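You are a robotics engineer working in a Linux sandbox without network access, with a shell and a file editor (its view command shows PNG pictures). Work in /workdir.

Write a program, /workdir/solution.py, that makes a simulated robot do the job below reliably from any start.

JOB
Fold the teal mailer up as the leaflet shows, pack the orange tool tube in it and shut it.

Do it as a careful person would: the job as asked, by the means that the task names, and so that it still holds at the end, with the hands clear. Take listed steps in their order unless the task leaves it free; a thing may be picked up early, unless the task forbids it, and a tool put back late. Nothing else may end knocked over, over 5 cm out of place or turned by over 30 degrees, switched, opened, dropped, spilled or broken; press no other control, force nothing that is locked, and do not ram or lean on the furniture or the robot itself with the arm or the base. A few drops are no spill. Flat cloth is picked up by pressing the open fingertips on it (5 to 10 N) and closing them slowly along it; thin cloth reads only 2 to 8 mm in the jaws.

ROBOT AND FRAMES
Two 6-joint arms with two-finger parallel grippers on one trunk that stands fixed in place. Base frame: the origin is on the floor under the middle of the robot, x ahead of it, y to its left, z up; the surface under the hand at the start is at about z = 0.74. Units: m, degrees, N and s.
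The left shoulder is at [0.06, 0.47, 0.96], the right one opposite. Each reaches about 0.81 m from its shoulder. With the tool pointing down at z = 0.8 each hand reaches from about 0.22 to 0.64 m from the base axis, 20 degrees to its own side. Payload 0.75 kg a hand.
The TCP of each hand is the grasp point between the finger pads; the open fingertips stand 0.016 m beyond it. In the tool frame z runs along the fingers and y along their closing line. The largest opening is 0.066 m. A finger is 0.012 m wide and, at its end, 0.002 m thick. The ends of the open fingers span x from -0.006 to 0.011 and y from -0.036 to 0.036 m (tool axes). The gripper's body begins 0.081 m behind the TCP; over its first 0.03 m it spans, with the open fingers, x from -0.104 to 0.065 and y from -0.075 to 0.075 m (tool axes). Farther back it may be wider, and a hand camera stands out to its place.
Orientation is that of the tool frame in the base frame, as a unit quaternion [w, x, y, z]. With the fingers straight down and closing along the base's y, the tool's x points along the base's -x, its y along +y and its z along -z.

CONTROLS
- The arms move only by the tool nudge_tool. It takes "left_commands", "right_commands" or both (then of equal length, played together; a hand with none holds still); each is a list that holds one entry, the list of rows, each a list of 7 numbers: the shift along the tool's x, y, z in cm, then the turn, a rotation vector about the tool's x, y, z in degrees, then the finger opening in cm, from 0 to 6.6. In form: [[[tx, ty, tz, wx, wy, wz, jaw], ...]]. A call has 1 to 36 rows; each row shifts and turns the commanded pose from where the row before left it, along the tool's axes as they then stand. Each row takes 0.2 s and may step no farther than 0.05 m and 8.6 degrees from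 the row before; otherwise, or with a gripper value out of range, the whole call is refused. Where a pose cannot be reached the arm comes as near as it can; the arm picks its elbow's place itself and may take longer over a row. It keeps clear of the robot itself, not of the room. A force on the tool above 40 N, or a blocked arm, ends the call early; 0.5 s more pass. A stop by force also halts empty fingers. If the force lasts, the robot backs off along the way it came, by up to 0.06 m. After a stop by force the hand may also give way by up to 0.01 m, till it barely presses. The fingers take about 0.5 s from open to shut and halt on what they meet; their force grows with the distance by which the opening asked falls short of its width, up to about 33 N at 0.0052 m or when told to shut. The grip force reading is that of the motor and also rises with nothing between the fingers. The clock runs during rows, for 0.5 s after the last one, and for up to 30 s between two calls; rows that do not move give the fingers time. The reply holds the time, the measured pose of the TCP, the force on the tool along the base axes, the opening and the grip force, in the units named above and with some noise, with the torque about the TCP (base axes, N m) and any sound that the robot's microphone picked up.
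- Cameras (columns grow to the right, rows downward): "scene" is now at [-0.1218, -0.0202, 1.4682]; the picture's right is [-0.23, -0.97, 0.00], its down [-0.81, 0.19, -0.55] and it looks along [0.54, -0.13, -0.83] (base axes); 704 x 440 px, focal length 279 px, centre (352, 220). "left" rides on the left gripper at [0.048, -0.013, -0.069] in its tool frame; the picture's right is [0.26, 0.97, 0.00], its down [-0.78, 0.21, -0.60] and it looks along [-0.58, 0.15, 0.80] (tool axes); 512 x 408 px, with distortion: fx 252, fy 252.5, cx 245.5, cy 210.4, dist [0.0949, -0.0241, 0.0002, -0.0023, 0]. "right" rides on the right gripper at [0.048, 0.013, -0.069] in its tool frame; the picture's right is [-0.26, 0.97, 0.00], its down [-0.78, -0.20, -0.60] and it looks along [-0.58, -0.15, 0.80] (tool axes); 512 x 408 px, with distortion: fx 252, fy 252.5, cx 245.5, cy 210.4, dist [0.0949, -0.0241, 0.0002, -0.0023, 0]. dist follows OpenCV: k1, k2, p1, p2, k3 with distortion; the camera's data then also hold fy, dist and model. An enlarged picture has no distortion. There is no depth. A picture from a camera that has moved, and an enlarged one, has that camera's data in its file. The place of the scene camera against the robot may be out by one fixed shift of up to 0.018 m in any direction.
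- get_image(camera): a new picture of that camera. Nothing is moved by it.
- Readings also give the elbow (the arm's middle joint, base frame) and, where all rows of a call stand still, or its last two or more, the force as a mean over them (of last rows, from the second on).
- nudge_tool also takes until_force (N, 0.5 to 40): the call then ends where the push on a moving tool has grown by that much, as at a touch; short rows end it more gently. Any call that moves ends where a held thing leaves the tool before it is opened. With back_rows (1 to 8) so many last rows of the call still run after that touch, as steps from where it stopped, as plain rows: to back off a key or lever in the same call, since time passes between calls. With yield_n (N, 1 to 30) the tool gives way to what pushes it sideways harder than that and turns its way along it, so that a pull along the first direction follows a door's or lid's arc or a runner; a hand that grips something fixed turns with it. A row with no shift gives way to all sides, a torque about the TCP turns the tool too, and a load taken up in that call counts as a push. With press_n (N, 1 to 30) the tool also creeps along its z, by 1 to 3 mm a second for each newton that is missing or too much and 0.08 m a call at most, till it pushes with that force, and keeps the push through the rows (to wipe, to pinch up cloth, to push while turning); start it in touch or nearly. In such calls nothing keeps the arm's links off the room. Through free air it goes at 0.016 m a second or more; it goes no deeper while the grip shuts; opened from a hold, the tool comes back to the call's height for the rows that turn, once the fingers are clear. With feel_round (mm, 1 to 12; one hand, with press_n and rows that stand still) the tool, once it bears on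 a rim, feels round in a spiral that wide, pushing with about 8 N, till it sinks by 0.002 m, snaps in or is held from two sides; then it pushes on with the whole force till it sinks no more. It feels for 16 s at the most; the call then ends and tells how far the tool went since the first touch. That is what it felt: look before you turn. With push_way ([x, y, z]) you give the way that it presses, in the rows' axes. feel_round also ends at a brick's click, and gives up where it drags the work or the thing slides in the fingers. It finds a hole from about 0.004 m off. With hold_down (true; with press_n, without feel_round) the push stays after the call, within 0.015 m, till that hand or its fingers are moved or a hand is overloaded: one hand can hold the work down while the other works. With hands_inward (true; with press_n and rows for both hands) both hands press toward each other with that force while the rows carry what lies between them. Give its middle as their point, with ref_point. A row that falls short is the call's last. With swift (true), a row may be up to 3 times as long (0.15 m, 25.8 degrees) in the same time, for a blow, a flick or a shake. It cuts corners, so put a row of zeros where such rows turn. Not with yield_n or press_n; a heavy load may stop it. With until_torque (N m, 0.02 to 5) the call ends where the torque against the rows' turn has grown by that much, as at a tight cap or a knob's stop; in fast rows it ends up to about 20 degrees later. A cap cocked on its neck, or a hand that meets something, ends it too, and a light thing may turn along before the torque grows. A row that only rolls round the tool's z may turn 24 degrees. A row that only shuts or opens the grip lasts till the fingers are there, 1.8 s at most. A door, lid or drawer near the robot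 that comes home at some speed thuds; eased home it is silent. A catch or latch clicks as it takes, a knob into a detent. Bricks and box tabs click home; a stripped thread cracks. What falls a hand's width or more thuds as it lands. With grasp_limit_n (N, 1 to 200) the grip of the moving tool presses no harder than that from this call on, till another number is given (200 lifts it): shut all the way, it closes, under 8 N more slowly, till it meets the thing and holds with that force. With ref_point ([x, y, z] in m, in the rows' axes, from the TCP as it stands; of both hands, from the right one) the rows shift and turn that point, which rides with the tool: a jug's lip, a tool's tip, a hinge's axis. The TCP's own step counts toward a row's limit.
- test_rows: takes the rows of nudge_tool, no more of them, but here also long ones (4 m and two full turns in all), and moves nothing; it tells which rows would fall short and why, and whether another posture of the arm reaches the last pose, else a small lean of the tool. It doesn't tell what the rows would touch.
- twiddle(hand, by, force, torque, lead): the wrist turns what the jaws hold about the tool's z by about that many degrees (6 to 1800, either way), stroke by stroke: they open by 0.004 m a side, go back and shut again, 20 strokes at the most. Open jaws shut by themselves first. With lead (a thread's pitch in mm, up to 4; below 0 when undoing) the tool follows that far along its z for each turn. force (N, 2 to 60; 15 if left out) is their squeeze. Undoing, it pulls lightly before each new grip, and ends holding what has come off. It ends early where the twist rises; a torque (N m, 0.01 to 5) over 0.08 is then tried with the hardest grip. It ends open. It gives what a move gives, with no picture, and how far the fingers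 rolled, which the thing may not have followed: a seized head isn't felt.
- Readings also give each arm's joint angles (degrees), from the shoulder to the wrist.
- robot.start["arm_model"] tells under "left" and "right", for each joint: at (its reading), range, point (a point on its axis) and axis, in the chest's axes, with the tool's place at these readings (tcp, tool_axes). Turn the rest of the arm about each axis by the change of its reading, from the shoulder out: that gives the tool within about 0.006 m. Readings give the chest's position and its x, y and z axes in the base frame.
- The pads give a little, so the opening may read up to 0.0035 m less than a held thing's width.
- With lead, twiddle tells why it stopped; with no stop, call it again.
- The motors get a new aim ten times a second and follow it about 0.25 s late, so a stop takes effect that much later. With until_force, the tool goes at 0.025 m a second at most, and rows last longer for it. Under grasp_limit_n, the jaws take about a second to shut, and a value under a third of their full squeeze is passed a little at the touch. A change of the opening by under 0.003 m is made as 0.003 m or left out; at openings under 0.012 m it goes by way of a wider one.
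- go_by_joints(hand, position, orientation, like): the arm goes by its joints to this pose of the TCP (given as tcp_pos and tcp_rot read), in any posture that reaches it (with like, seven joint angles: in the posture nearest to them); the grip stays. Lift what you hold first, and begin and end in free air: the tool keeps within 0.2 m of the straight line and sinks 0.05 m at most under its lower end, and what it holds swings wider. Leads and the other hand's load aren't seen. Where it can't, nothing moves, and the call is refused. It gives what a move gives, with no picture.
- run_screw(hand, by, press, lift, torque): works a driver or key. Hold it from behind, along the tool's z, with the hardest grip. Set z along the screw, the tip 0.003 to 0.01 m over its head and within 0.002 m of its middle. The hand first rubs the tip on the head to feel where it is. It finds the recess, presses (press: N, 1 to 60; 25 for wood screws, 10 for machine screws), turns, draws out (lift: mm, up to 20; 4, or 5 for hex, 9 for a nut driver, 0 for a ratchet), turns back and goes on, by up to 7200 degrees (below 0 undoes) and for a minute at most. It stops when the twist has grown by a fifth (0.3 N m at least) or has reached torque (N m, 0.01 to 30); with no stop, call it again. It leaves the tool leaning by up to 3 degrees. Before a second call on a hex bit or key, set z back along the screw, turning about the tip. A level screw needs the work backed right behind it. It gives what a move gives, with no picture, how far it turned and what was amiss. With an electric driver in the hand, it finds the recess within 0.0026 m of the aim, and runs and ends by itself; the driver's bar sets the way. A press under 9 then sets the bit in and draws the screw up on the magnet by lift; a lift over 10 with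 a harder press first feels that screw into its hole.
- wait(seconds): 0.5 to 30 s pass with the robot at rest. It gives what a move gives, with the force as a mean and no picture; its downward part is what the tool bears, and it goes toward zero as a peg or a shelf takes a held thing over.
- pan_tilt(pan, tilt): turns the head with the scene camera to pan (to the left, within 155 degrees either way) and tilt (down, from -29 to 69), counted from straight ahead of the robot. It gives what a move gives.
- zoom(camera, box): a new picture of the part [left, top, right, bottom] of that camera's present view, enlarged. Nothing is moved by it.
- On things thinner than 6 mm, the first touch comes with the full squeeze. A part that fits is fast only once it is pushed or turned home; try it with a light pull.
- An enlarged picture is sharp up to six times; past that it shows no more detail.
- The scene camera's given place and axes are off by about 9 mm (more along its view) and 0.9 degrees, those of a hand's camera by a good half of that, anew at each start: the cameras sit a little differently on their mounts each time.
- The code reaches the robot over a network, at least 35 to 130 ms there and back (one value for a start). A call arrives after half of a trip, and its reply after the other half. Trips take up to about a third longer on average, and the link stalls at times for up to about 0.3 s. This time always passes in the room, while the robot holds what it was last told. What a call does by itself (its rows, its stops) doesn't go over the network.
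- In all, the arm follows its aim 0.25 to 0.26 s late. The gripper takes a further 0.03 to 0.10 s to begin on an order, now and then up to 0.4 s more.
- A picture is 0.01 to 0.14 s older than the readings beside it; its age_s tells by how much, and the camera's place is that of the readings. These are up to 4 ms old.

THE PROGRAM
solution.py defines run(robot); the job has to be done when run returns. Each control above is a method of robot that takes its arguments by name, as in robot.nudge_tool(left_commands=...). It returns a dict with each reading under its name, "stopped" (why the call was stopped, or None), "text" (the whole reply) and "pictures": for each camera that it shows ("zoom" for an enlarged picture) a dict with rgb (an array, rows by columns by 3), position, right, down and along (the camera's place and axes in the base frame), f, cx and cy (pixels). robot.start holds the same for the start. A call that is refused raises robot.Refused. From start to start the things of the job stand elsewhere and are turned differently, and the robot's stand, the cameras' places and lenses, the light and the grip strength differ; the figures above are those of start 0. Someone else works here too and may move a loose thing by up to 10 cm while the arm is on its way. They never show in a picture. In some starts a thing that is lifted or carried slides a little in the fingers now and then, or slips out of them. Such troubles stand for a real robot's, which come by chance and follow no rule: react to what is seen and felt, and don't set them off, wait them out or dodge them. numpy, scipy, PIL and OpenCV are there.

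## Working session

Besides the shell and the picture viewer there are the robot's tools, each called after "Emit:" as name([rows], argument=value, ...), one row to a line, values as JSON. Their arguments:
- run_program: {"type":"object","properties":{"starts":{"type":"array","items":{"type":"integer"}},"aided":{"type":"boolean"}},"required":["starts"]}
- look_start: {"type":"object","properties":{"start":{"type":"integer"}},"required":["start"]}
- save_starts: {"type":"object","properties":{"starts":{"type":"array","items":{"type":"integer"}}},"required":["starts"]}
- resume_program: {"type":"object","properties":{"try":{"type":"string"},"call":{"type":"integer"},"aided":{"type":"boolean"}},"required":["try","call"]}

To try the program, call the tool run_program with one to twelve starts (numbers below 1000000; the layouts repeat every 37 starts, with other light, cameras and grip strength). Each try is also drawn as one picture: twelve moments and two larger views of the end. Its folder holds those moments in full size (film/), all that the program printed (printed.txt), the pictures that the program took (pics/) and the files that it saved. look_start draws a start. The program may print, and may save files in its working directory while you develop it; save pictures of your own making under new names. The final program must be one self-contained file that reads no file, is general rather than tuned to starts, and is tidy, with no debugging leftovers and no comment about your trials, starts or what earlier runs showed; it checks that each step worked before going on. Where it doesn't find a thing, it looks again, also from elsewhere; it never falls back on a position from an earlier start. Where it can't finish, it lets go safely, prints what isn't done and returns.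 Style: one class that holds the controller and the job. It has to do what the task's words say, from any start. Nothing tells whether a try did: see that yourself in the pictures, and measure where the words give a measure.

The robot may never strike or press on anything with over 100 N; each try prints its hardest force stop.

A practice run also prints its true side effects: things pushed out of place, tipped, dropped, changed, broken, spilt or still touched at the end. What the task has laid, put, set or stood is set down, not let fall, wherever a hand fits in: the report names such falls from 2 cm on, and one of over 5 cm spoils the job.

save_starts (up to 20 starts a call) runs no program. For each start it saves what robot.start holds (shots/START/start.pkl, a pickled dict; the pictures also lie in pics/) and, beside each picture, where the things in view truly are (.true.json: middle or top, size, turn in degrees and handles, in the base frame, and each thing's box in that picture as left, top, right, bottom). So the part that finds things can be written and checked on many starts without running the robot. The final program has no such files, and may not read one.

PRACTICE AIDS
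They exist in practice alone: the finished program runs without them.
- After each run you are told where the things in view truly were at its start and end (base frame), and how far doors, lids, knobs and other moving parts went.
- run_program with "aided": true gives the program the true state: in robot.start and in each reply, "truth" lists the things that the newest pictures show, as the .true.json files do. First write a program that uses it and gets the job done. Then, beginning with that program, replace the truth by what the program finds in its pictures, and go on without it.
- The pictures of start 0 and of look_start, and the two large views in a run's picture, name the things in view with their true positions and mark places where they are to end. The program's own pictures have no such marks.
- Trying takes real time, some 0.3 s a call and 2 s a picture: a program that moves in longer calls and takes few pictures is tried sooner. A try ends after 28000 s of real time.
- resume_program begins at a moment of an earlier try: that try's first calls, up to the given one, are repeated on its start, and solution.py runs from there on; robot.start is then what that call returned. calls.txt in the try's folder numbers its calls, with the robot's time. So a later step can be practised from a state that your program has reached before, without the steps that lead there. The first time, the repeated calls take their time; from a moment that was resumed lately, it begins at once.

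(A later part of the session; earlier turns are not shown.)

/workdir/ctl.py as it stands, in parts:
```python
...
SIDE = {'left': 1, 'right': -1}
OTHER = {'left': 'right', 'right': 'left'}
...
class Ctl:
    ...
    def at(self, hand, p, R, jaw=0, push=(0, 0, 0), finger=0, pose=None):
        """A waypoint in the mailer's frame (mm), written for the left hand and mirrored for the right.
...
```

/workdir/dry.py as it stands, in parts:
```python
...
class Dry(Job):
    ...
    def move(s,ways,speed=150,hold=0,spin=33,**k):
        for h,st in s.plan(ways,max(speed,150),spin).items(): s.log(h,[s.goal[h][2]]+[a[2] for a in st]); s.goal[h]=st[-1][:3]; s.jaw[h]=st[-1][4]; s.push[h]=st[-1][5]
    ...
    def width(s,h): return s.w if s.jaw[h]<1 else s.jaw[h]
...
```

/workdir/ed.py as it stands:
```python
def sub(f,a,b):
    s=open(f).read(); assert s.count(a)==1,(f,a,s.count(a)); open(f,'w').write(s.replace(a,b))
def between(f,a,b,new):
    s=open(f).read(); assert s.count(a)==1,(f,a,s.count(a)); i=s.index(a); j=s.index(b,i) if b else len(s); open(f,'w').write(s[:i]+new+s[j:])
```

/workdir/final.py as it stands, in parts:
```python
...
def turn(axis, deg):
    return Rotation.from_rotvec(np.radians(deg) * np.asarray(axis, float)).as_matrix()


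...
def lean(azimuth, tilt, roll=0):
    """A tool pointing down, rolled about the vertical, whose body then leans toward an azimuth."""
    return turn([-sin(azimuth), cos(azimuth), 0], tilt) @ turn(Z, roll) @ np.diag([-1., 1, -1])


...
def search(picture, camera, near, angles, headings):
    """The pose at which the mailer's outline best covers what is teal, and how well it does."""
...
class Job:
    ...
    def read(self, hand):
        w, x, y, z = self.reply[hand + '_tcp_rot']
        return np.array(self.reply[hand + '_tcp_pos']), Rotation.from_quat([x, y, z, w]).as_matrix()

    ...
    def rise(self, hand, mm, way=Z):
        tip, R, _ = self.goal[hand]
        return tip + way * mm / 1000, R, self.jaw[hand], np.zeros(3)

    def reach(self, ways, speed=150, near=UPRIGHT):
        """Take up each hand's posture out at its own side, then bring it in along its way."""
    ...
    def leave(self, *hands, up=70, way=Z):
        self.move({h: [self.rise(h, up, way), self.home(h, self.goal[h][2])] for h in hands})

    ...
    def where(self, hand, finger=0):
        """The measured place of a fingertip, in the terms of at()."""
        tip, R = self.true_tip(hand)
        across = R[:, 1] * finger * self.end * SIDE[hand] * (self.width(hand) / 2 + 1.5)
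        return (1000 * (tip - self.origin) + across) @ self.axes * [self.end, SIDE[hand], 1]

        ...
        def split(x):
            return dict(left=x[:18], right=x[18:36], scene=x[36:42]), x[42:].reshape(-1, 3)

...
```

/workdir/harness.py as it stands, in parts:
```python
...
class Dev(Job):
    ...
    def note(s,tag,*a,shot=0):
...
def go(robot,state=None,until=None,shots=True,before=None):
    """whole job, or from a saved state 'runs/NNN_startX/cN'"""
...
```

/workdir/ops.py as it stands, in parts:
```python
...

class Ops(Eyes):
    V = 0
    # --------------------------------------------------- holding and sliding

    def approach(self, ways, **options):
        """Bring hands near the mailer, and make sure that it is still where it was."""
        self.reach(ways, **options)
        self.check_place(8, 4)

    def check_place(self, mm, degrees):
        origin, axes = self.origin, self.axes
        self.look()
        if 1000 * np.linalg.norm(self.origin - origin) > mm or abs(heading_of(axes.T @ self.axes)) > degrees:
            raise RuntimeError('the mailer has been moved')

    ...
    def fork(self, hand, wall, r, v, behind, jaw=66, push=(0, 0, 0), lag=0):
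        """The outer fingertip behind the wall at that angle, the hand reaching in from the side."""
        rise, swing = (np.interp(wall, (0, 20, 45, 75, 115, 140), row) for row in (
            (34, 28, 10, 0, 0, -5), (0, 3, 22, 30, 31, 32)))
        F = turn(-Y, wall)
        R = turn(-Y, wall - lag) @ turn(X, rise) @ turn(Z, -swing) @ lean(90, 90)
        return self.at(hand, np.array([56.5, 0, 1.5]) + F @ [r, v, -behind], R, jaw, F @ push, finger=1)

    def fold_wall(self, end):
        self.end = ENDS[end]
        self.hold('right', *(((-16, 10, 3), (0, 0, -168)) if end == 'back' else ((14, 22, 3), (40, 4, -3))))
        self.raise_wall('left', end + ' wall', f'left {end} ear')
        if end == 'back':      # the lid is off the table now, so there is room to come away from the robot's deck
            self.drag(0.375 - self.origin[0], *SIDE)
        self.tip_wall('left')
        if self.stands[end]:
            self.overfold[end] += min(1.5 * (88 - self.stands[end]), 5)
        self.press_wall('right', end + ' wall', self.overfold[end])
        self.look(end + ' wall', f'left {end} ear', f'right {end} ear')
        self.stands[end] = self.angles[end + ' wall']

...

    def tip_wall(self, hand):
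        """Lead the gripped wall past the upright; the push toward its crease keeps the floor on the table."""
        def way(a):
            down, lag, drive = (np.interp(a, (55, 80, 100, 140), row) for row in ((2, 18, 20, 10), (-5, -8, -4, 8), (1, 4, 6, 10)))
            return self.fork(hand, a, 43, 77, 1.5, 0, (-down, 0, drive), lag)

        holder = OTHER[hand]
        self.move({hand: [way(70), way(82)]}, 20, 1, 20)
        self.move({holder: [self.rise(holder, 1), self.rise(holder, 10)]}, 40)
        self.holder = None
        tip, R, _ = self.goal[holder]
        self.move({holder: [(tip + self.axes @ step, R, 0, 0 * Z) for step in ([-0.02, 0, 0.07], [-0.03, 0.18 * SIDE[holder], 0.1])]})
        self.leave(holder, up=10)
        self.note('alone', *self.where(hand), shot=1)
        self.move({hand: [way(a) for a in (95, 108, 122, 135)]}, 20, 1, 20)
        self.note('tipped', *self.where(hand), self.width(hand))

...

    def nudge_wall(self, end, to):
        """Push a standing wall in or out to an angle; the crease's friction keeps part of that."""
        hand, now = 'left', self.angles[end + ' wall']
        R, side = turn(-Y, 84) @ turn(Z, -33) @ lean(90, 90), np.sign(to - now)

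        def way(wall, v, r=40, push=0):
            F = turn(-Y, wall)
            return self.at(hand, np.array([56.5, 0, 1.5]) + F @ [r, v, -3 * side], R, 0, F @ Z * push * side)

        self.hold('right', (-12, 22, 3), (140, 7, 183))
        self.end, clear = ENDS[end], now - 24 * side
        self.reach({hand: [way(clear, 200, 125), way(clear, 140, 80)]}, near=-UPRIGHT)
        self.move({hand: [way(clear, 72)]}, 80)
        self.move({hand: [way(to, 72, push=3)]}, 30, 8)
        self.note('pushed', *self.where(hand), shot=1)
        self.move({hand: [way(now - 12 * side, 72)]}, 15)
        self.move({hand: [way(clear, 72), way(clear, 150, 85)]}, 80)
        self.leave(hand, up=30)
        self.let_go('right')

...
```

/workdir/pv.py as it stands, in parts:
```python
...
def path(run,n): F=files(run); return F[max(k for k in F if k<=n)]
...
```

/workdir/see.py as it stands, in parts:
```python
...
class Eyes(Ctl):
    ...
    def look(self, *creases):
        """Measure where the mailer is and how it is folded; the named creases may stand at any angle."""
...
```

```bash
cd /workdir && grep -vE 'tube|pry|pried| under| up | in | arc' runs/074_start46/log.txt | cut -c1-165
```

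```text
#89 0s STEP raise the back wall 
#92 143s look 345 -2 1 sh0.93 n236 M[ 0 -3  0] 0 t0 |
#96 147s look 345 -2 1 sh0.93 n259 M[ 0 -3  0] 0 t0 |
#106 164s look 346 -5 -0 sh0.92 n274 M[-1 -3 -1] 0 t0 | lbe=15
#122 187s grip 75.4 75.4 40.3 2.7 | bw=61 fw=4 lbe=14 lw=-4 | M[ 2 -4  5] -3 t4 rerr[-2 -4  4]
#124 189s dragged 80.4 69.7 34.5 3.2 | bw=63 lbe=14 | M[ 3 -6  2] -6 t2 lerr[-6  0 -4] rerr[-10   2   2]
#129 198s alone 50.3 80.8 32.9 | bw=92 lw=-22 l=5 | M[-4 -5  0] 0 t0 lerr[-12   4 -11]
#130 202s saved
#130 202s tipped 25.8 82.3 25.0 2.4 lerr[ 0  5 -7]
#131 202s look 356 1 -1 sh0.57 n155 M[ 0 -3 -1] -0 t0 | bw=125(131) lbe=15(0) lw=2(-23) rbe=-6(-0)
#133 202s look 356 1 -1 sh0.58 n161 M[-1 -3 -1] -0 t0 | bw=127(132) lbe=14(0) lw=2(-23)
#137 210s both 26.3 0.7 36.3 | bw=135 lw=-8 | M[-3 -2  0] -1 t0 lerr[-3  5 -9] rerr[ 1 -1  5]
#139 213s deep 19.8 0.7 33.5 5.7 | bw=140 lbe=-14 lw=-10 rbe=-9 | M[-7 -2  0] -1 t0 lerr[ 8  6 -6] rerr[-2 -1  6]
#141 215s handed 19.3 3.7 29.1 | bw=139 lbe=-9 lw=-10 rbe=-7 | M[-15  -3   0] -1 t0 rerr[-2 -4  3]
#143 219s look 341 2 -2 sh0.86 n331 M[ 0 -3 -1] -0 t0 | bw=138 lbe=-9 lw=-8 rbe=-7
#145 222s look 334 1 -2 sh0.83 n339 M[ 1 -3  0] 0 t0 | bw=140 lbe=-13 lw=-9 rbe=-11
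#146 222s pressed 12.0 7.3 34.6 4.1 26.2 | bw=142 lbe=-13 lw=-10 rbe=-11 | M[ 1 -3  0] 0 t0 rerr[ 8 -5  3]
#148 224s look 333 1 -2 sh0.86 n337 M[ 1 -4 -1] 0 t0 | bw=142 lbe=-17 lw=-9 rbe=-15
#149 224s pressed 16.5 5.8 34.0 4.1 25.5 | bw=143 lbe=-17 lw=-10 rbe=-15 | M[ 1 -4  0] 0 t0 rerr[ 6 -6  2]
#151 226s look 332 0 -2 sh0.84 n332 M[ 1 -3 -1] 0 t0 | bw=144 lbe=-20 lw=-9 rbe=-19
#152 226s pressed 21.0 3.4 33.2 4.1 24.4 | bw=145 lbe=-20 lw=-10 rbe=-19 | M[ 1 -3  0] 0 t0 rerr[ 5 -6  1]
#154 228s look 332 -0 -2 sh0.84 n325 M[ 0 -3 -1] 0 t0 | bw=145 lbe=-24 lw=-9 rbe=-23
#155 228s pressed 24.0 1.9 32.7 4.1 23.8 | bw=146 lbe=-24 lw=-10 rbe=-24 | M[ 0 -3  0] 0 t0 rerr[ 4 -7  0]
#157 230s look 331 -0 -2 sh0.84 n317 M[ 1 -4 -1] 0 t0 | bw=146 lbe=-27 lw=-9 rbe=-27
#158 230s pressed 25.7 0.8 32.4 4.1 23.3 | bw=148 lbe=-27 lw=-10 rbe=-27 | M[ 1 -4  0] 0 t0 rerr[ 3 -7  0]
#160 233s look 331 -1 -2 sh0.87 n320 M[ 1 -3 -1] 0 t0 | bw=147 lbe=-28 lw=-9 rbe=-28
#161 233s pressed 26.5 -0.2 32.1 4.2 22.7 | bw=148 lbe=-28 lw=-10 rbe=-28 | M[ 1 -3  0] 0 t0 rerr[ 3 -7 -1]
#163 235s look 331 -1 -2 sh0.86 n319 M[ 1 -3  0] 0 t0 | bw=147 lbe=-30 lw=-9 rbe=-30
#164 235s pressed 26.3 -0.4 32.1 4.2 22.6 | bw=149 lbe=-30 lw=-10 rbe=-30 | M[ 1 -3  0] 0 t0 rerr[ 3 -7 -1]
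#166 237s look 331 -1 -2 sh0.86 n322 M[ 0 -3 -1] 0 t0 | bw=148 lbe=-32 lw=-9 rbe=-32
#167 237s pressed 25.9 -0.8 31.9 4.2 22.4 | bw=149 lbe=-32 lw=-10 rbe=-32 | M[ 0 -3  0] 0 t0 rerr[ 3 -7 -1]
#171 245s look 321 -0 -3 sh0.89 n255 M[ 0 -4 -1] 0 t0 | bw=89 lbe=-13? lw=-11? rbe=-17(-15)
#172 245s look 321 -0 -3 sh0.88 n252 M[ 0 -4 -1] 0 t0 | bw=89 lbe=-14? lw=-12? rbe=-17(-15)
#173 245s STEP slide the mailer 
#177 256s look 321 -0 -3 sh0.88 n242 M[ 0 -3 -1] 0 t0 | bw=89? lbe=-14(-11) lw=-12(-10) rbe=-17(-15)
#182 263s look 408 -0 0 sh0.90 n293 M[-1 -3  1] -0 t0 | bw=86? lbe=-14(-11) lw=-12(-10) rbe=-17(-15)
#184 265s look 420 -0 -0 sh0.88 n287 M[-1 -3  1] 0 t0 | bw=86? lbe=-14(-11) lw=-12(-10) rbe=-17(-15)
#188 270s look 420 -0 -0 sh0.90 n307 M[-1 -3  1] 0 t0 | bw=86? lbe=-14(-11) lw=-12(-10) rbe=-17(-15)
#189 270s STEP raise the front wall 
#192 278s look 420 0 -0 sh0.90 n249 M[-1 -3  1] 0 t0 | bw=86 lbe=-14(-11) lw=-12(-10) rbe=-17(-15)
#196 282s look 422 2 -0 sh0.87 n258 M[-2 -4  0] 0 t0 | bw=85 lbe=-14(-11) lw=-12? rbe=-17(-15)
#206 301s look 422 -2 2 sh0.88 n265 M[-2 -3 -1] 0 t0 | bw=85 lfe=13 lbe=-14(-11) lw=-12? rbe=-17(-15)
#224 326s grip 72.4 76.0 44.4 2.4 | bw=84 fw=64 lbe=-11 lfe=15 rbe=-15 | M[ 0 -2  0] -3 t0 lerr[6 0 6]
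#229 335s alone 55.4 75.9 48.0 | bw=84 fw=85 lbe=-11 lfe=15 lw=-10 | M[3 0 1] -2 t0 lerr[ 7 -1  4]
#230 338s saved
#230 338s tipped 25.7 76.9 35.8 3.0 lerr[0 0 4]
#231 338s look 425 3 1 sh0.87 n259 M[-2 -3 -1] -0 t0 | fw=130(132) bw=82 lfe=13(0) lbe=-11 lw=-12(-10) rbe=-16(-14)
#235 345s both 27.3 -3.1 34.2 | bw=79 fw=138 lbe=-11 lw=-10 rbe=-14 | M[-2 -1  0] 1 t0 rerr[-2  3  3]
#237 348s deep 24.1 -3.2 30.1 6.2 | bw=70 fw=144 lbe=-10 lfe=-18 lw=-10 rbe=-14 rfe=-17 | M[-2 -1  0] 2 t0 lerr[-4 -2  0] rerr[-2  3  3]
#239 350s handed 22.6 -3.4 28.2 | bw=70 fw=148 lbe=-11 lfe=-26 lw=-10 rbe=-14 rfe=-26 | M[-2 -1  0] 2 t0 rerr[-2  3  2]
#241 353s look 425 6 3 sh0.83 n219 M[-2 -4 -1] 0 t0 | fw=142(149) bw=71 lfe=13(-30) lbe=-12 lw=-10 rfe=-1(-30) rbe=-17(-14)
#243 355s look 425 6 3 sh0.85 n245 M[-2 -4 -1] 0 t0 | fw=142(152) bw=71 lfe=13(-39) lbe=-12 lw=-11 rfe=-1(-39) rbe=-17(-14)
#244 355s pressed 12.0 -3.6 21.1 -1.9 25.6 | bw=70 fw=152 lbe=-11 lfe=-40 lw=-10 rbe=-14 rfe=-40 | M[-2 -4  0] 0 t0 rerr[-2  2  3]
#246 357s look 425 6 3 sh0.85 n245 M[-2 -4 -1] 0 t0 | fw=142(155) bw=71 lfe=13(-53) lbe=-12 lw=-10 rfe=-1(-53) rbe=-17(-14)
#247 357s pressed 8.8 -7.3 19.6 -2.0 23.2 | bw=70 fw=156 lbe=-11 lfe=-54 lw=-10 rbe=-14 rfe=-54 | M[-2 -4  0] 0 t0
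#251 365s look 425 6 2 sh0.83 n391 M[-2 -4 -1] -0 t0 | fw=81? bw=72? lfe=-24 lbe=-12? lw=-10 rfe=-24? rbe=-16(-14)
#252 365s look 425 6 2 sh0.84 n391 M[-2 -4 -1] -0 t0 | fw=81? bw=72? lfe=-24 lbe=-12? lw=-10 rfe=-24? rbe=-16(-14)
```

```bash
cd /workdir && python3 - <<'E'
import glob,re
for f in sorted(glob.glob('runs/06[3-8]*/log.txt')+glob.glob('runs/07*/log.txt')):
    L=open(f).read().split('\n'); cur=None
    for i,l in enumerate(L):
        if 'STEP' in l:
            if cur and cur[1]:
                prev=[x for x in L[:i] if ' look ' in x][-1]
                k=cur[0]; m=re.search(k+r'=(-?\d+)(\((-?\d+)\))?',prev)
                b=re.search(r'bw=(-?\d+)(\((-?\d+)\))?',prev)
                print(f[5:16],k,' '.join(cur[1]),'->',m and (m[3] or m[1]),'| bw',cur[2],'->',b and (b[3] or b[1]))
            cur=['bw' if 'back' in l else 'fw',[],[]] if 'raise the' in l else None
        elif cur and re.search(' (both|deep|handed|pressed) ',l):
            m=re.search(cur[0]+r'=(-?\d+)',l); cur[1].append(m[1] if m else '?')
            if cur[0]=='fw' and 'pressed' not in l:
                m=re.search(r'bw=(-?\d+)',l); cur[2].append(m[1] if m else '?')
        elif cur and cur[0]=='fw' and ' alone ' in l:
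            m=re.search(r'bw=(-?\d+)',l); cur[2].append(m[1] if m else '?')
E
```

```text
063_start12 bw 142 144 146 147 148 148 -> 88 | bw [] -> 88
063_start12 fw 149 150 151 151 -> 88 | bw ['84'] -> 77
063_start13 bw 146 146 146 146 -> 86 | bw [] -> 86
063_start13 fw 146 146 146 146 -> 86 | bw ['82'] -> 79
063_start4/ bw 144 146 147 147 148 148 -> 88 | bw [] -> 88
063_start4/ fw 144 145 144 144 -> 84 | bw ['84'] -> 78
063_start4/ fw 146 146 145 145 -> 85 | bw ['76'] -> 77
063_start7/ bw 142 144 145 145 145 -> 85 | bw [] -> 85
063_start7/ fw 144 143 141 141 -> 84 | bw ['81'] -> 77
063_start7/ fw 145 145 145 144 -> 85 | bw ['75'] -> 77
063_start7/ fw 145 146 146 145 -> 85 | bw ['75'] -> 77
065_start0/ bw 144 145 147 148 148 149 150 -> 89 | bw [] -> 89
065_start0/ fw 144 146 146 148 148 149 150 150 150 -> 88 | bw ['85'] -> 78
065_start10 bw 149 151 153 155 -> 92 | bw [] -> 92
065_start10 fw 142 143 145 146 148 149 149 150 151 152 -> 89 | bw ['87'] -> 84
065_start16 bw 149 150 151 152 -> 91 | bw [] -> 91
065_start16 fw 145 147 149 150 151 152 152 -> 89 | bw ['85'] -> 84
065_start5/ bw 144 145 146 148 149 150 150 -> 90 | bw [] -> 90
065_start5/ fw 143 144 146 148 149 150 151 152 154 155 -> 91 | bw ['85'] -> 78
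066_start11 bw 146 148 148 149 149 -> 88 | bw [] -> 88
066_start11 fw 144 146 147 148 149 149 150 150 -> 88 | bw ['84'] -> 77
066_start5/ bw 145 147 149 149 150 150 -> 90 | bw [] -> 90
066_start5/ fw 147 149 150 151 152 153 -> 90 | bw ['84'] -> 76
066_start8/ bw 144 146 148 148 149 150 151 -> 90 | bw [] -> 90
066_start8/ fw 143 144 146 147 148 149 150 150 150 -> 88 | bw ['85'] -> 82
067_start10 bw 149 151 153 155 -> 92 | bw [] -> 92
067_start10 fw 143 144 146 148 149 150 151 152 153 154 -> 90 | bw ['88'] -> 83
067_start14 bw 150 151 152 153 -> 91 | bw [] -> 91
067_start14 fw 138 140 142 144 145 146 147 147 148 148 -> 87 | bw ['86'] -> 82
067_start17 bw 142 143 145 147 148 148 149 149 -> 89 | bw [] -> 89
067_start17 fw 144 146 147 148 149 150 151 151 -> 89 | bw ['85'] -> 78
068_start15 bw 136 141 144 145 146 146 147 148 148 148 148 148 -> 88 | bw [] -> 88
068_start15 fw 140 147 152 156 157 155 -> 92 | bw ['84', '75', '74'] -> 75
068_start18 bw 136 144 148 148 148 148 -> 88 | bw [] -> 88
068_start18 fw 142 147 152 154 156 156 -> 91 | bw ['84', '74', '71'] -> 73
068_start19 bw 137 144 151 153 154 154 -> 92 | bw [] -> 92
068_start19 fw 134 145 151 154 154 154 -> 91 | bw ['89', '89', '89'] -> 89
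068_start5/ bw 136 144 148 148 148 148 148 -> 88 | bw [] -> 88
068_start5/ fw 140 147 153 155 155 155 -> 91 | bw ['83', '74', '72'] -> 74
070_start15 bw 140 141 144 144 146 147 148 149 150 150 -> 90 | bw [] -> 90
070_start15 fw 135 140 -> 82 | bw ['85', '84', '76'] -> 77
070_start15 fw 142 148 152 155 155 -> 91 | bw ['76', '75', '73'] -> 75
070_start44 bw 136 138 141 144 145 146 148 148 148 149 -> 88 | bw [] -> 88
070_start44 fw 143 149 155 158 -> 91 | bw ['85', '73', '70'] -> 72
070_start46 bw 138 137 -> 79 | bw [] -> 79
070_start49 bw 138 140 144 144 146 147 148 148 148 -> 88 | bw [] -> 88
070_start49 fw 143 149 157 159 -> 92 | bw ['84', '71', '68'] -> 71
073_start46 bw 138 138 136 -> 80 | bw [] -> 80
073_start46 bw 138 135 -> 79 | bw [] -> 79
073_start46 bw 138 140 -> 81 | bw [] -> 81
073_start46 bw 138 141 144 144 145 147 149 149 149 150 -> 89 | bw [] -> 89
073_start46 fw 134 142 144 144 145 146 146 147 148 148 148 148 -> 87 | bw ['85', '84', '76'] -> 78
074_start46 bw 135 140 139 142 143 145 146 148 148 149 149 -> 89 | bw [] -> 89
```

```bash
cd /workdir && cat pv.py | head -20; python3 pv.py 3 0.9 074_start46:122,129,137,235,237,239
```

```text
"""pv.py COLS SCALE run:call,call,... -> m.png (pictures by call number; last picture at or before that call)"""
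import sys,glob,os
from PIL import Image,ImageDraw
def files(run):
    d=glob.glob(f'/workdir/runs/{run}*')[0]; C=[l.split() for l in open(d+'/calls.txt')]
    N=[int(c[0]) for c in C if c[3] in('zoom','get_image')]
    F=sorted(f for f in glob.glob(d+'/pics/*.png') if not os.path.basename(f).startswith('000'))
    if len(F)>len(N):
        Z=[f for f in F if 'zoom' in f]; NZ=[int(c[0]) for c in C if c[3]=='zoom']; return dict(zip(NZ[-len(Z):],Z))
    return dict(zip(N[-len(F):],F))
def path(run,n): F=files(run); return F[max(k for k in F if k<=n)]
if __name__=='__main__':
    cols,sc=int(sys.argv[1]),float(sys.argv[2]); L=[]
    for a in sys.argv[3:]:
        run,ns=a.split(':')
        for n in ns.split(','):
            i=Image.open(path(run,int(n))).convert('RGB'); i=i.resize((int(704*sc),int(440*sc)),Image.LANCZOS); d=ImageDraw.Draw(i); d.rectangle([0,0,110,11],fill=(0,0,0)); d.text((2,0),f'{run} {n}',fill=(255,255,0)); L.append(i)
    w,h=L[0].size; W=Image.new('RGB',(w*cols,h*-(-len(L)//cols)))
    for k,i in enumerate(L): W.paste(i,(k%cols*w,k//cols*h))
    W.save('/workdir/m.png')
```

View /workdir/m.png

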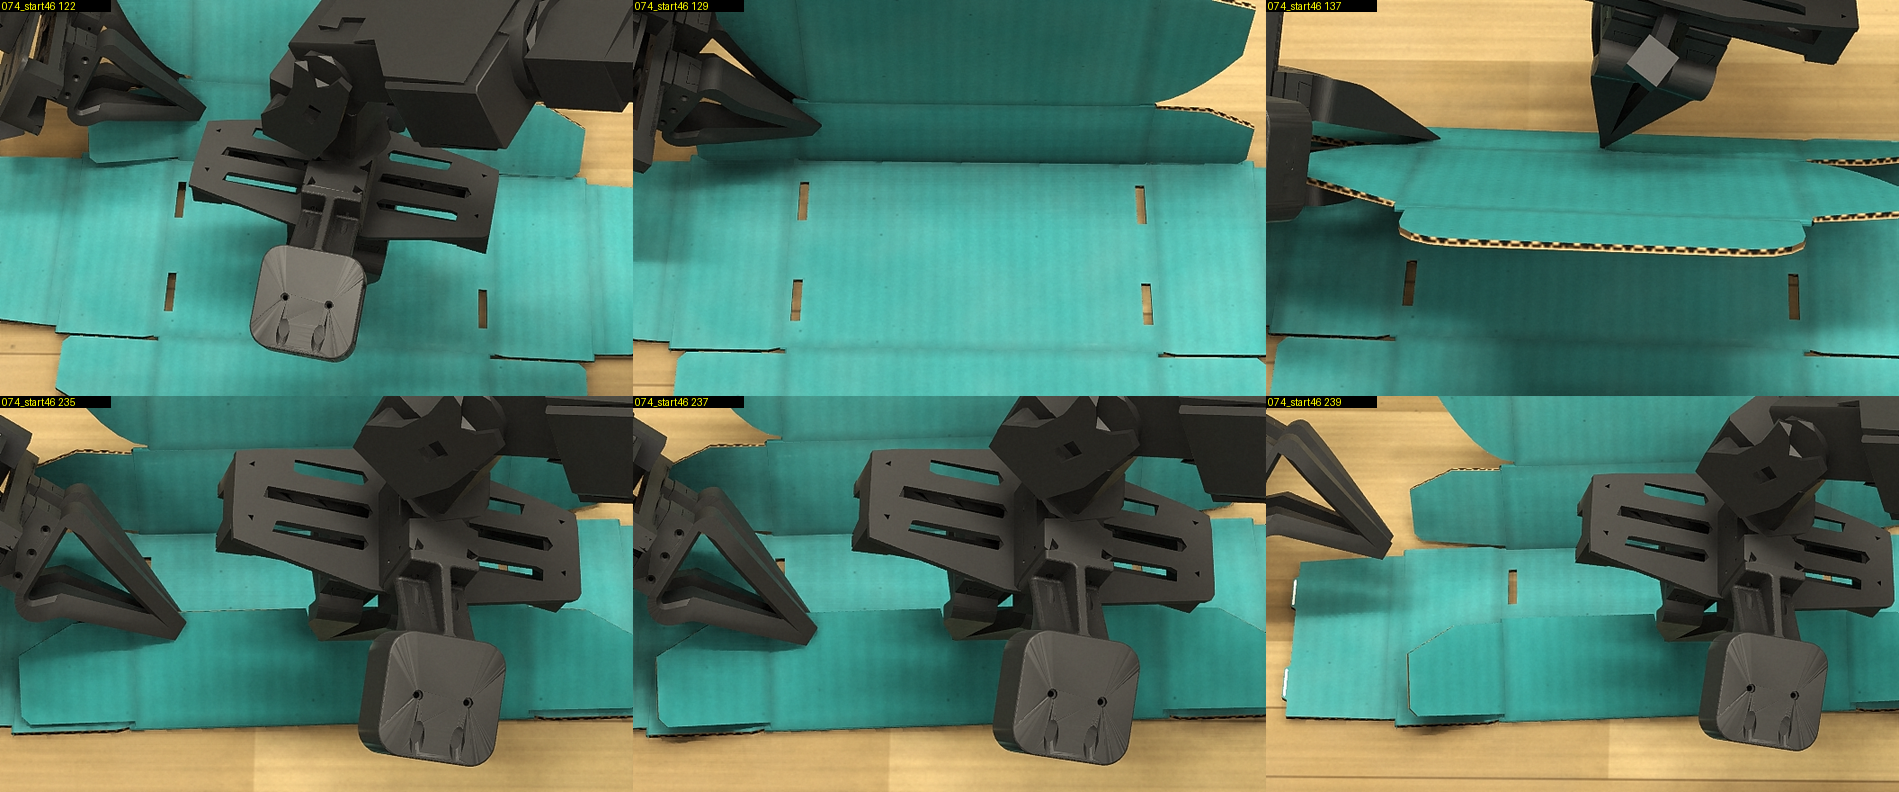

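```bash
cd /workdir && sed -n '/    def look(/,/    def rolled/p' see.py | head -120; grep -h ' grip [0-9.]* [0-9]' runs/06[5-8]*/log.txt runs/07*/log.txt | grep -o 'M\[.*' | cut -c1-26 | tr '\n' ';'
```

```text
    def look(self, *creases):
        """Measure where the mailer is and how it is folded; the named creases may stand at any angle."""
        loose = {name for crease in creases for name in self.guesses(crease)[0]}
        best = self.measure((self.origin, self.axes), self.angles, creases, loose)
        if share(best) < (0.75 if creases else 0.6):
            view, headings = self.picture(), heading_of(self.axes) + np.arange(-45, 46, 5)
            shapes = [self.angles] + [{**self.angles, **self.guesses(crease)[0]} for crease in creases[:1]]
            best = max(best, *(self.measure(search(*view, self.origin, shape, headings)[0], shape, creases, loose)
                               for shape in shapes), key=merit)
            if share(best) < 0.55:
                raise RuntimeError('the mailer is not to be seen')
        (origin, axes), angles, spread = best[0], best[1], dict(zip(PANELS, np.diag(best[4])[6:]))
        self.origin, self.axes = np.array([*origin[:2], TABLE]), turn(Z, heading_of(axes))
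        self.angles.update({name: angles[name] for name in PANELS if name in loose or spread[name] < 2})
        for hand in filter(self.rolled, SIDE):
            self.angles.update({hand + ' top': 92, hand + ' inner': 87})
        if 'lid' in loose and angles['lid'] > 48:
            self.angles['lid'] = lid_angle(*best[5], (origin, axes))
            self.note('lid', self.angles['lid'])

    def rolled(self, hand):
M[ 6 -3  3] -2 t2 rerr[ 0 ;M[ 6 -1  0] -3 t0 lerr[ 6 ;M[-3 -5  2] -2 t2 lerr[-6 ;M[ 3 -3  0] -4 t0 lerr[ 8 ;M[ 4 -2  4] -2 t4 rerr[ 1 ;M[3 0 0] -4 t0 lerr[6 0 6];M[-5 -2  0] -1 t0 lerr[-5 ;M[-3 -1  0] -3 t0 lerr[5 0;M[ 3 -6  4] -3 t3 rerr[ 3 ;M[ 2 -4  0] -4 t0 lerr[8 0;M[-5 -2  0] -1 t0 lerr[-5 ;M[-3  0  0] -4 t0 lerr[6 0;M[-3 -2  0] -1 t0 rerr[-2 ;M[-1 -4  4] -3 t3 rerr[ 0 ;M[-1 -2  0] -5 t0 lerr[ 6 ;M[ 0 -1  2] -1 t2 lerr[-6 ;M[ 3 -3  0] -3 t0 lerr[ 8 ;M[1 0 0] -0 t0 lerr[-5 -2 ;M[4 0 0] -4 t0 lerr[6 0 5];M[-1 -5  4] -3 t3 rerr[ 1 ;M[ 4 -3  3] -3 t3 rerr[ 1 ;M[ 3 -2  0] -4 t0 lerr[ 6 ;M[ 0 -4  4] -3 t3 rerr[ 0 ;M[-1 -4  0] -3 t0 lerr[ 7 ;M[-2 -6  3] -4 t3 rerr[ 0 ;M[-2 -5  0] -3 t0 lerr[ 7 ;M[1 2 1] 0 t1 lerr[-5 -2  ;M[3 3 0] -2 t0 lerr[ 5 -1 ;M[-5  0  1] -1 t1 lerr[-5 ;M[-2 -1  0] -4 t0 lerr[5 0;M[-3 -2  0] -0 t0 rerr[-3 ;M[-6 -1  0] 1 t0 lerr[-5 -;M[ 0 -4  0] -6 t0 lerr[ 7 ;M[-5 -1  0] -1 t0;M[-2  2  1] 1 t0 lerr[-6 -;M[3 2 0] -3 t0 lerr[ 8 -2 ;M[-2 -1  0] 1 t0 lerr[-5 -;M[5 0 3] -2 t2 rerr[ 1 -5 ;M[4 2 0] -3 t0 lerr[ 6 -1 ;M[ 0 -4  0] -0 t0;M[ 0 -4  0] -0 t0 lerr[-3 ;M[-1 -3  0] -0 t0 lerr[-3 ;M[ 0 -3  0] 0 t0;M[ 1 -4  0] -4 t0 lerr[ 7 ;M[ 2 -4  5] -3 t4 rerr[-2 ;M[ 0 -2  0] -3 t0 lerr[6 0;
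```

```bash
cd /workdir && python3 - <<'E'
from ed import *
sub('ops.py',"class Ops(Eyes):\n    V = 0\n","class Ops(Eyes):\n")
sub('ops.py',"(((-16, 10, 3), (0, 0, -168)) if end == 'back'","(((-16, 10, 3), (0, 0, -168), 21) if end == 'back'")
between('ops.py',"    def tip_wall(self, hand):","    def nudge_wall",'''    def on_wall(self, hand):
        """How far the fingertips are from the end wall's crease, and at what angle."""
        u, _, z = self.where(hand) - [56.5, 0, 1.5]
        return np.hypot(u, z), np.degrees(np.arctan2(z, u))

    def tip_wall(self, hand):
        """Lead the gripped wall past the upright; the push toward its crease keeps the floor on the table."""
        def way(a, r=43):
            down, lag, drive = (np.interp(a, (55, 80, 100, 140), row) for row in ((2, 18, 20, 10), (-5, -8, -4, 8), (1, 4, 6, 10)))
            return self.fork(hand, a, r, 77, 1.5, 0, (-down, 0, drive), lag)

        holder = OTHER[hand]
        self.move({hand: [way(70), way(82)]}, 20, 1, 20)
        self.move({holder: [self.rise(holder, 1), self.rise(holder, 10)]}, 40)
        self.holder = None
        tip, R, _ = self.goal[holder]
        self.move({holder: [(tip + self.axes @ step, R, 0, 0 * Z) for step in ([-0.02, 0, 0.07], [-0.03, 0.18 * SIDE[holder], 0.1])]})
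        self.leave(holder, up=10)
        self.note('alone', *self.where(hand), shot=1)
        r = np.clip(self.on_wall(hand)[0], 35, 43)
        self.move({hand: [way(a, r) for a in (95, 108, 122, 135)]}, 20, 1, 20)
        self.note('tipped', *self.where(hand), self.width(hand))

    def press_wall(self, hand, wall, most):
        """Take the tipped wall over from the other hand and press it so far that it springs back to upright."""
        def way(a, force=0, gap=0, r=43, ahead=0):
            return self.at(hand, np.array([56.5, 0, 1.5]) + turn(-Y, a) @ [r, v, -2 - gap], R, 0, (-ahead, 0, -force), pose=pose)

        def reached():      # the card's middle lies 5.8 mm under the fingertips' middle
            self.check_place(25, 12)
            r, angle = self.on_wall(hand)
            return angle + np.degrees(5.8 / r)

        other, R, v, dwell = OTHER[hand], lean(65, 20), 22 if wall == 'front wall' else -10, 0      # beside the notch
        if self.width(other) < 1:
            raise RuntimeError(f'the {wall} has slipped from the jaws')
        self.angles[wall] = 130
        self.look()
        pose, gripped = (self.origin, self.axes), np.clip(self.on_wall(other)[0], 33, 45)
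        self.reach({hand: [self.at(hand, (50, 170, 150), R), self.at(hand, (45, v, 80), R), way(133, 0, 14)]})
        self.move({hand: [way(134), way(139, 12, ahead=5)]}, 30)
        self.note('both', *self.where(hand), shot=1)
        # From a steep wall the mailer would shoot away under one finger, so the other hand follows with a light grip.
        follower, self.angles[wall] = self.fork(other, 145, gripped, 77, 1.5, 0, (-6, 0, 0), 16), 142
        for force in (16, 21, 25):
            self.move({hand: [way(146, force, ahead=5)], other: [follower]}, 10, 3, grasp_limit_n=10)
            angle = reached()
            self.note('deep', angle, *self.where(hand), self.width(other), shot=1)
            if angle > 143:
                break
        pose = self.origin, self.axes
        self.move({hand: [way(147, force, ahead=2), way(148, force - 2)],
                   other: [self.fork(other, 145, *place, 9, 16, lag=16) for place in ((gripped, 77), (85, 155))]}, 80, grasp_limit_n=200)
        self.note('handed', *self.where(hand), shot=1)
        self.leave(other, up=30)
        force -= 5
        for _ in range(10):
            self.move({hand: [way(most + 3, force)]}, 25, 6)
            short = most - reached()
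            self.note('pressed', force, short, *self.where(hand), shot=1)
            dwell += int(short < 1.5) + int(short < -3)
            if dwell >= 4:
                break
            force = np.clip(force + 0.9 * np.clip(short, -4, 5), 3, 27)
        pose, r = (self.origin, self.axes), np.clip(self.on_wall(hand)[0], 32, 43)
        self.move({hand: [way(135, 6, r=r), way(120, 2, r=r), way(100, r=r + 2), way(85), way(80, 0, 10)]}, 30)
        self.angles[wall] = 88
        self.move({hand: [self.at(hand, (85, 60, 70), R), self.at(hand, (85, 190, 130), R)]})
        self.leave(hand, up=10)

''')
E
sed -n '/    def measure(/,/    def look(/p' see.py | head -60
```

```text
    def measure(self, pose, angles, creases, loose):
        """Fit the mailer in a new picture from this pose and these angles, and from each guess at the named creases."""
        view, doubt = self.picture(self.extent(pose)), doubts([8, 8, 0.3, 0.2, 0.2, 2.5], 3, loose)
        best = fit(*view, pose, angles, doubt)
        for crease in creases:
            pose, angles = best[:2]
            best = max(best, *(fit(*view, pose, {**angles, **guess}, doubt, (12, 7, 4, 3))
                               for guess in self.guesses(crease)), key=merit)
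        best = fit(*view, *best[:2], doubts([4, 4, 0.3, 0.2, 0.2, 1], 2), (4, 3, 3))
        self.seen(best)
        return *best, view

    def look(self, *creases):
```

Emit:
resume_program(try="070_start46", call=88, aided=true)

```text
start 46: the program ran to its end; ended at 171 s after 22 calls; force stops 0; side effects: none; picture: runs/075_start46/film.png
truly, at the start (base frame, m): teal mailer middle [0.313, 0.0, 0.741], turned -81.0 degrees; orange tool tube middle [0.516, 0.224, 0.753], turned -32.0 degrees; teal mailer inside top [0.317, 0.001, 0.743], turned -81.0 degrees; teal mailer right front ear middle [0.25, -0.126, 0.741], turned to -0.0 degrees (shut 90.0, open 0.0); teal mailer right outer wall middle [0.331, -0.119, 0.741], turned to -0.0 degrees (shut 90.0, open 0.0); teal mailer front wall middle [0.231, -0.013, 0.741], turned to 0.0 degrees (shut 90.0, open 0.0); teal mailer right wall top middle [0.336, -0.148, 0.741], turned to 0.0 degrees (shut 90.0, open 0.0); teal mailer right inner wall middle [0.341, -0.177, 0.741], turned to 0.0 degrees (shut 90.0, open 0.0); teal mailer right back ear middle [0.411, -0.101, 0.741], turned to 0.0 degrees (shut 90.0, open 0.0); teal mailer back wall middle [0.395, 0.013, 0.741], turned to -0.0 degrees (shut 90.0, open 0.0); teal mailer left front ear middle [0.214, 0.101, 0.741], turned to -0.0 degrees (shut 90.0, open 0.0); teal mailer left outer wall middle [0.294, 0.119, 0.741], turned to -0.0 degrees (shut 90.0, open 0.0); teal mailer left back ear middle [0.376, 0.126, 0.741], turned to 0.0 degrees (shut 90.0, open 0.0); teal mailer left lid wing middle [0.461, 0.126, 0.741], turned to 0.0 degrees (shut 90.0, open 0.0); teal mailer right lid wing middle [0.492, -0.074, 0.741],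 turned to 0.0 degrees (shut 90.0, open 0.0); teal mailer left inner wall middle [0.285, 0.177, 0.741], turned to 0.0 degrees (shut 90.0, open 0.0)
truly, at the end (base frame, m): teal mailer middle [0.346, -0.008, 0.741], turned -91.0 degrees; orange tool tube middle [0.488, 0.407, 0.753], turned -31.0 degrees; teal mailer inside top [0.35, -0.008, 0.743], turned -91.0 degrees; blue hose plug middle [0.379, -0.344, 0.747], turned 0.0 degrees; yellow hose plug middle [0.424, -0.339, 0.747], turned 0.0 degrees; red hose plug middle [0.334, -0.319, 0.747], turned 0.0 degrees; green hose plug middle [0.289, -0.449, 0.747], turned 0.0 degrees; teal mailer right inner wall middle [0.343, -0.187, 0.743], turned to -0.0 degrees (shut 90.0, open 0.0); teal mailer left inner wall middle [0.348, 0.172, 0.742], turned to -0.0 degrees (shut 90.0, open 0.0); teal mailer left wall top middle [0.348, 0.142, 0.742], turned to 0.9 degrees (shut 90.0, open 0.0); teal mailer right wall top middle [0.344, -0.157, 0.742], turned to 0.4 degrees (shut 90.0, open 0.0); teal mailer left back ear middle [0.429, 0.106, 0.744], turned to 6.6 degrees (shut 90.0, open 0.0); teal mailer left outer wall middle [0.348, 0.112, 0.742], turned to 0.0 degrees (shut 90.0, open 0.0); teal mailer left lid wing middle [0.513, 0.091, 0.742], turned to 0.0 degrees (shut 90.0, open 0.0); teal mailer right outer wall middle [0.344, -0.128, 0.742], turned to 0.6 degrees (shut 90.0, open 0.0); teal mailer right back ear middle [0.426, -0.123, 0.742], turned to 0.0 degrees (shut 90.0, open 0.0)
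truly, parts that move: teal mailer right front ear turns from 90 (shut) to 0 (open) degrees: -0 at the start, -0 to -0 on the way, 0 at the end; teal mailer right outer wall turns from 90 (shut) to 0 (open) degrees: -0 at the start, -0 to 0.6 on the way, 0.6 at the end; teal mailer front wall turns from 90 (shut) to 0 (open) degrees: 0 at the start, 0 to 0.2 on the way, 0.2 at the end; teal mailer right wall top turns from 90 (shut) to 0 (open) degrees: 0 at the start, 0 to 0.4 on the way, 0.4 at the end; teal mailer right inner wall turns from 90 (shut) to 0 (open) degrees: 0 at the start, 0 to 0 on the way, -0 at the end; teal mailer right back ear turns from 90 (shut) to 0 (open) degrees: 0 at the start, 0 to 0 on the way, 0 at the end; teal mailer back wall turns from 90 (shut) to 0 (open) degrees: -0 at the start, -0 to -0 on the way, -0 at the end; teal mailer left front ear turns from 90 (shut) to 0 (open) degrees: -0 at the start, -0 to 0.1 on the way, 0.1 at the end
While trying to raise the back wall: the left back ear did not come up
until 110
{'raise the back wall': 2}
```

```bash
cd /workdir && cat runs/075_start46/log.txt | cut -c1-165; echo; for r in 074_start46 070_start46; do grep -E ' pry | pried ' runs/$r/log.txt | head -2| cut -c1-165; done; grep -h -B1 ' pried ' runs/06[5-8]*/log.txt runs/070*/log.txt | grep -v '^--' | paste - - | awk '{print}' | cut -c1-200 | grep -v 'lfe\|rfe\|bw=' | sed 's/#[0-9]* [0-9]*s//g' | head -30
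```

```text
#89 0s tube 492.0 416.0 -32.0 83.4 true 488 407 -31 z13 t0
#89 0s STEP raise the back wall 
#92 143s look 345 -2 1 sh0.93 n237 M[ 0 -3  0] 0 t0 |
#96 147s look 346 -2 1 sh0.92 n258 M[-1 -3  0] 0 t0 |
#101 156s pry 1.4 -1.2 |  | M[ 0 -5  0] -1 t0 lerr[3 0 2] rerr[-4 -2  1]
#103 160s pried  | lbe=7 | M[ 0 -6  0] -2 t0 lerr[-5 -7 -1] rerr[-4 -3  1]
#106 164s look 346 -4 -1 sh0.90 n274 M[ 0 -4 -1] -0 t0 | lbe=7
#109 170s look 346 -4 -1 sh0.89 n311 M[ 0 -4 -1] -0 t0 | lbe=7
#110 170s tube 492.0 416.0 -32.0 83.3 true 488 407 -31 z13 t0

#101 156s pry 1.3 -2.2 |  | M[-1 -6  0] -1 t0 lerr[ 3 -1  2] rerr[-4 -3  1]
#103 160s pried  | lbe=39 | M[-1 -6  0] -1 t0 lerr[ 3 -1  3] rerr[-4 -3  1]
#101 156s pry 1.0 -2.4 |  | M[-1 -6  0] -1 t0 lerr[ 3 -1  3] rerr[-3 -3  1]
#103 160s pried  | lbe=39 | M[-1 -6  0] -2 t0 lerr[3 0 3] rerr[-3 -4  1]
 pry 0.9 -4.5 | lbe=3 | M[ 3 -3  0] -1 t0 lerr[ 4 -3  4] rerr[-2 -3  1]	 pried  | lbe=34 | M[ 2 -4  0] -2 t0 lerr[3 0 3] rerr[-2 -3  1]
 pry 1.4 -3.6 |  | M[ 0 -3  0] -1 t0 lerr[ 2 -2  3]	 pried  | lbe=34 | M[ 0 -5  0] -2 t0 rerr[-2 -4  1]
 pry 1.4 -5.0 | lbe=3 | M[ 1 -3  0] -2 t0 lerr[ 4 -3  4]	 pried  | lbe=36 | M[ 1 -4  0] -2 t0 lerr[ 5 -1  3] rerr[-1 -3  1]
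 pry 1.0 -3.2 |  | M[-4 -3  0] -1 t0 lerr[ 4 -2  3]	 pried  | lbe=37 | M[-4 -3  0] -1 t0 lerr[4 0 3] rerr[-2 -3  1]
 pry 1.2 -1.7 |  | M[-1 -4  0] -1 t0 lerr[4 0 2]	 pried  | lbe=40 | M[-1 -5  0] -1 t0 lerr[ 4 -2  5]
 pry 0.9 -2.4 |  | M[-3 -4  0] -1 t0 lerr[ 4 -1  3]	 pried  | lbe=39 | M[-3 -4  0] -1 t0 lerr[ 4 -2  4] rerr[-2 -3  1]
 pry 1.1 -1.0 |  | M[-3 -3  0] -1 t0 lerr[3 0 2] rerr[-2 -3  1]	 pried  | lbe=7 | M[-3 -4  0] -2 t0 lerr[-5 -7  0] rerr[-2 -4  1]
 pry 1.4 -5.3 | lbe=9 | M[-3 -5  0] -2 t0 lerr[ 2 -4  4] rerr[-2 -4  1]	 pried  | lbe=45 | M[-3 -6  0] -2 t0 lerr[-6 -7 -2] rerr[-2 -4  1]
 pry 1.3 -4.6 |  | M[ 0 -4  0] -1 t0 lerr[ 1 -3  3] rerr[-3 -2  1]	 pried  | lbe=38 | M[ 0 -6  0] -1 t0 lerr[ 1 -3  2] rerr[-3 -3  1]
 pry 1.1 -1.4 |  | M[ 3 -2  0] -1 t0 lerr[3 0 1]	 pried  | lbe=38 | M[ 3 -3  0] -1 t0 lerr[ 4 -2  2]
 pry 1.3 -3.5 |  | M[-4 -5  0] -1 t0 lerr[ 3 -2  3]	 pried  | lbe=40 | M[-4 -6  0] -2 t0 lerr[ 3 -1  3]
 pry 1.0 -0.8 |  | M[ 1 -2  0] -1 t0 lerr[3 1 2]	 pried  | lbe=36 | M[ 1 -3  0] -1 t0
 pry 1.3 -3.9 |  | M[-3 -6  0] -1 t0 lerr[ 3 -2  3] rerr[-3 -3  1]	 pried  | lbe=39 | M[-3 -6  0] -2 t0 lerr[ 3 -1  3] rerr[-3 -4  1]
 pry 1.1 -2.3 |  | M[-5 -7  0] -1 t0 lerr[ 3 -1  2] rerr[-1 -6  1]	 pried  | lbe=36 | M[-5 -7  0] -2 t0 rerr[-2 -6  1]
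 pry 0.9 -3.2 |  | M[2 1 0] -0 t0	 pried  | lbe=37 | M[1 0 0] -1 t0
 pry 0.9 -4.0 |  | M[-4 -4  0] -2 t0 lerr[ 3 -2  3] rerr[-2 -3  1]	 pried  | lbe=40 | M[-5 -5  0] -2 t0 lerr[ 3 -2  4] rerr[-3 -4  1]
 pry 1.5 -3.3 |  | M[-3 -5  0] -2 t0 lerr[ 3 -2  2] rerr[-3 -2  1]	 pried  | lbe=7 | M[-3 -6  0] -2 t0 lerr[-5 -8  1] rerr[-3 -3  1]
 pry 1.4 -1.6 | lbe=6 | M[-3 -3  0] -1 t0	 pried  | lbe=48 | M[-3 -4  0] -1 t0 lerr[-6 -7 -2]
 pry 1.9 -1.6 |  | M[1 0 0] -0 t0 rerr[-1 -3  1]	 pried  | lbe=40 | M[0 0 0] -1 t0 lerr[ 2 -1  3] rerr[-1 -3  1]
 pry 1.0 -2.4 |  | M[-1 -6  0] -1 t0 lerr[ 3 -1  3] rerr[-3 -3  1]	 pried  | lbe=39 | M[-1 -6  0] -2 t0 lerr[3 0 3] rerr[-3 -4  1]
 pry 1.4 -3.6 |  | M[2 0 0] -1 t0 lerr[ 3 -2  3] rerr[-1 -3  1]	 pried  | lbe=38 | M[ 2 -1  0] -1 t0 lerr[3 0 2] rerr[-1 -4  1]
```

```bash
cd /workdir && cat > solution.py <<'E'
import sys; sys.path.insert(0,'/workdir')
from harness import *
def run(robot):
    go(robot,state='runs/070_start46/c88',until=lambda s,n:n.startswith(('fold','ease')) or s.tries[n]>2 and 'raise' in n)
E
```

```text
(no output)
```

Emit:
resume_program(try="070_start46", call=88, aided=true)

```text
start 46: the program ran to its end; ended at 295 s after 102 calls; force stops 2, the hardest at 40 N; side effects: none; picture: runs/076_start46/film.png
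truly, at the start (base frame, m): teal mailer middle [0.313, 0.0, 0.741], turned -81.0 degrees; orange tool tube middle [0.516, 0.224, 0.753], turned -32.0 degrees; teal mailer inside top [0.317, 0.001, 0.743], turned -81.0 degrees; teal mailer right front ear middle [0.25, -0.126, 0.741], turned to -0.0 degrees (shut 90.0, open 0.0); teal mailer right outer wall middle [0.331, -0.119, 0.741], turned to -0.0 degrees (shut 90.0, open 0.0); teal mailer front wall middle [0.231, -0.013, 0.741], turned to 0.0 degrees (shut 90.0, open 0.0); teal mailer right wall top middle [0.336, -0.148, 0.741], turned to 0.0 degrees (shut 90.0, open 0.0); teal mailer right inner wall middle [0.341, -0.177, 0.741], turned to 0.0 degrees (shut 90.0, open 0.0); teal mailer right back ear middle [0.411, -0.101, 0.741], turned to 0.0 degrees (shut 90.0, open 0.0); teal mailer back wall middle [0.395, 0.013, 0.741], turned to -0.0 degrees (shut 90.0, open 0.0); teal mailer left front ear middle [0.214, 0.101, 0.741], turned to -0.0 degrees (shut 90.0, open 0.0); teal mailer left outer wall middle [0.294, 0.119, 0.741], turned to -0.0 degrees (shut 90.0, open 0.0); teal mailer left back ear middle [0.376, 0.126, 0.741], turned to 0.0 degrees (shut 90.0, open 0.0); teal mailer left lid wing middle [0.461, 0.126, 0.741], turned to 0.0 degrees (shut 90.0, open 0.0); teal mailer right lid wing middle [0.492, -0.074, 0.741], turned to 0.0 degrees (shut 90.0, open 0.0); teal mailer left inner wall middle [0.285, 0.177, 0.741], turned to 0.0 degrees (shut 90.0, open 0.0)
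truly, at the end (base frame, m): teal mailer middle [0.345, -0.003, 0.742], turned -90.0 degrees; orange tool tube middle [0.488, 0.407, 0.753], turned -31.0 degrees; teal mailer inside top [0.349, -0.003, 0.743], turned -90.0 degrees; teal mailer left lid wing middle [0.501, 0.097, 0.788], turned to 0.1 degrees (shut 90.0, open 0.0); yellow hose plug middle [0.424, -0.339, 0.747], turned 0.0 degrees; teal mailer right lid wing middle [0.5, -0.105, 0.788], turned to 0.0 degrees (shut 90.0, open 0.0); blue hose plug middle [0.379, -0.344, 0.747], turned 0.0 degrees; teal mailer left back ear middle [0.422, 0.11, 0.758], turned to 15.5 degrees (shut 90.0, open 0.0); teal mailer left inner wall middle [0.346, 0.176, 0.742], turned to 0.2 degrees (shut 90.0, open 0.0); red hose plug middle [0.334, -0.319, 0.747], turned 0.0 degrees; teal mailer left wall top middle [0.346, 0.147, 0.742], turned to -0.2 degrees (shut 90.0, open 0.0); teal mailer right back ear middle [0.424, -0.118, 0.752], turned to 0.0 degrees (shut 90.0, open 0.0); teal mailer tuck flap middle [0.57, -0.004, 0.82], turned to -0.0 degrees (shut 90.0, open 0.0); teal mailer left outer wall middle [0.346, 0.117, 0.742], turned to 0.0 degrees (shut 90.0, open 0.0); teal mailer right inner wall middle [0.345, -0.182, 0.742], turned to 0.1 degrees (shut 90.0, open 0.0); teal mailer lid middle [0.5, -0.004, 0.788], turned to -0.6 degrees (shut 90.0, open 0.0)
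truly, parts that move: teal mailer right front ear turns from 90 (shut) to 0 (open) degrees: -0 at the start, -0 to 0.1 on the way, 0.1 at the end; teal mailer right outer wall turns from 90 (shut) to 0 (open) degrees: -0 at the start, -0 to 0.6 on the way, 0 at the end; teal mailer front wall turns from 90 (shut) to 0 (open) degrees: 0 at the start, 0 to 1.3 on the way, 1.3 at the end; teal mailer right wall top turns from 90 (shut) to 0 (open) degrees: 0 at the start, -0.2 to 0.4 on the way, -0.1 at the end; teal mailer right inner wall turns from 90 (shut) to 0 (open) degrees: 0 at the start, 0 to 0.3 on the way, 0.1 at the end; teal mailer right back ear turns from 90 (shut) to 0 (open) degrees: 0 at the start, 0 to 0 on the way, 0 at the end; teal mailer back wall turns from 90 (shut) to 0 (open) degrees: -0 at the start, -0 to 65.3 on the way, 25.4 at the end; teal mailer left front ear turns from 90 (shut) to 0 (open) degrees: -0 at the start, -0 to 0.1 on the way, 0.1 at the end
While trying to raise the back wall: stopped in row 5 (right hand): the force on the tool passed its limit at 40 N (the readings are from after the stop); the commanded pose is now the measured one
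While trying to raise the back wall: stopped in row 5 (right hand): the force on the tool passed its limit at 40 N (the readings are from after the stop); the commanded pose is now the measured one
until 190
{'slide the mailer': 3, 'raise the back wall': 3}
```

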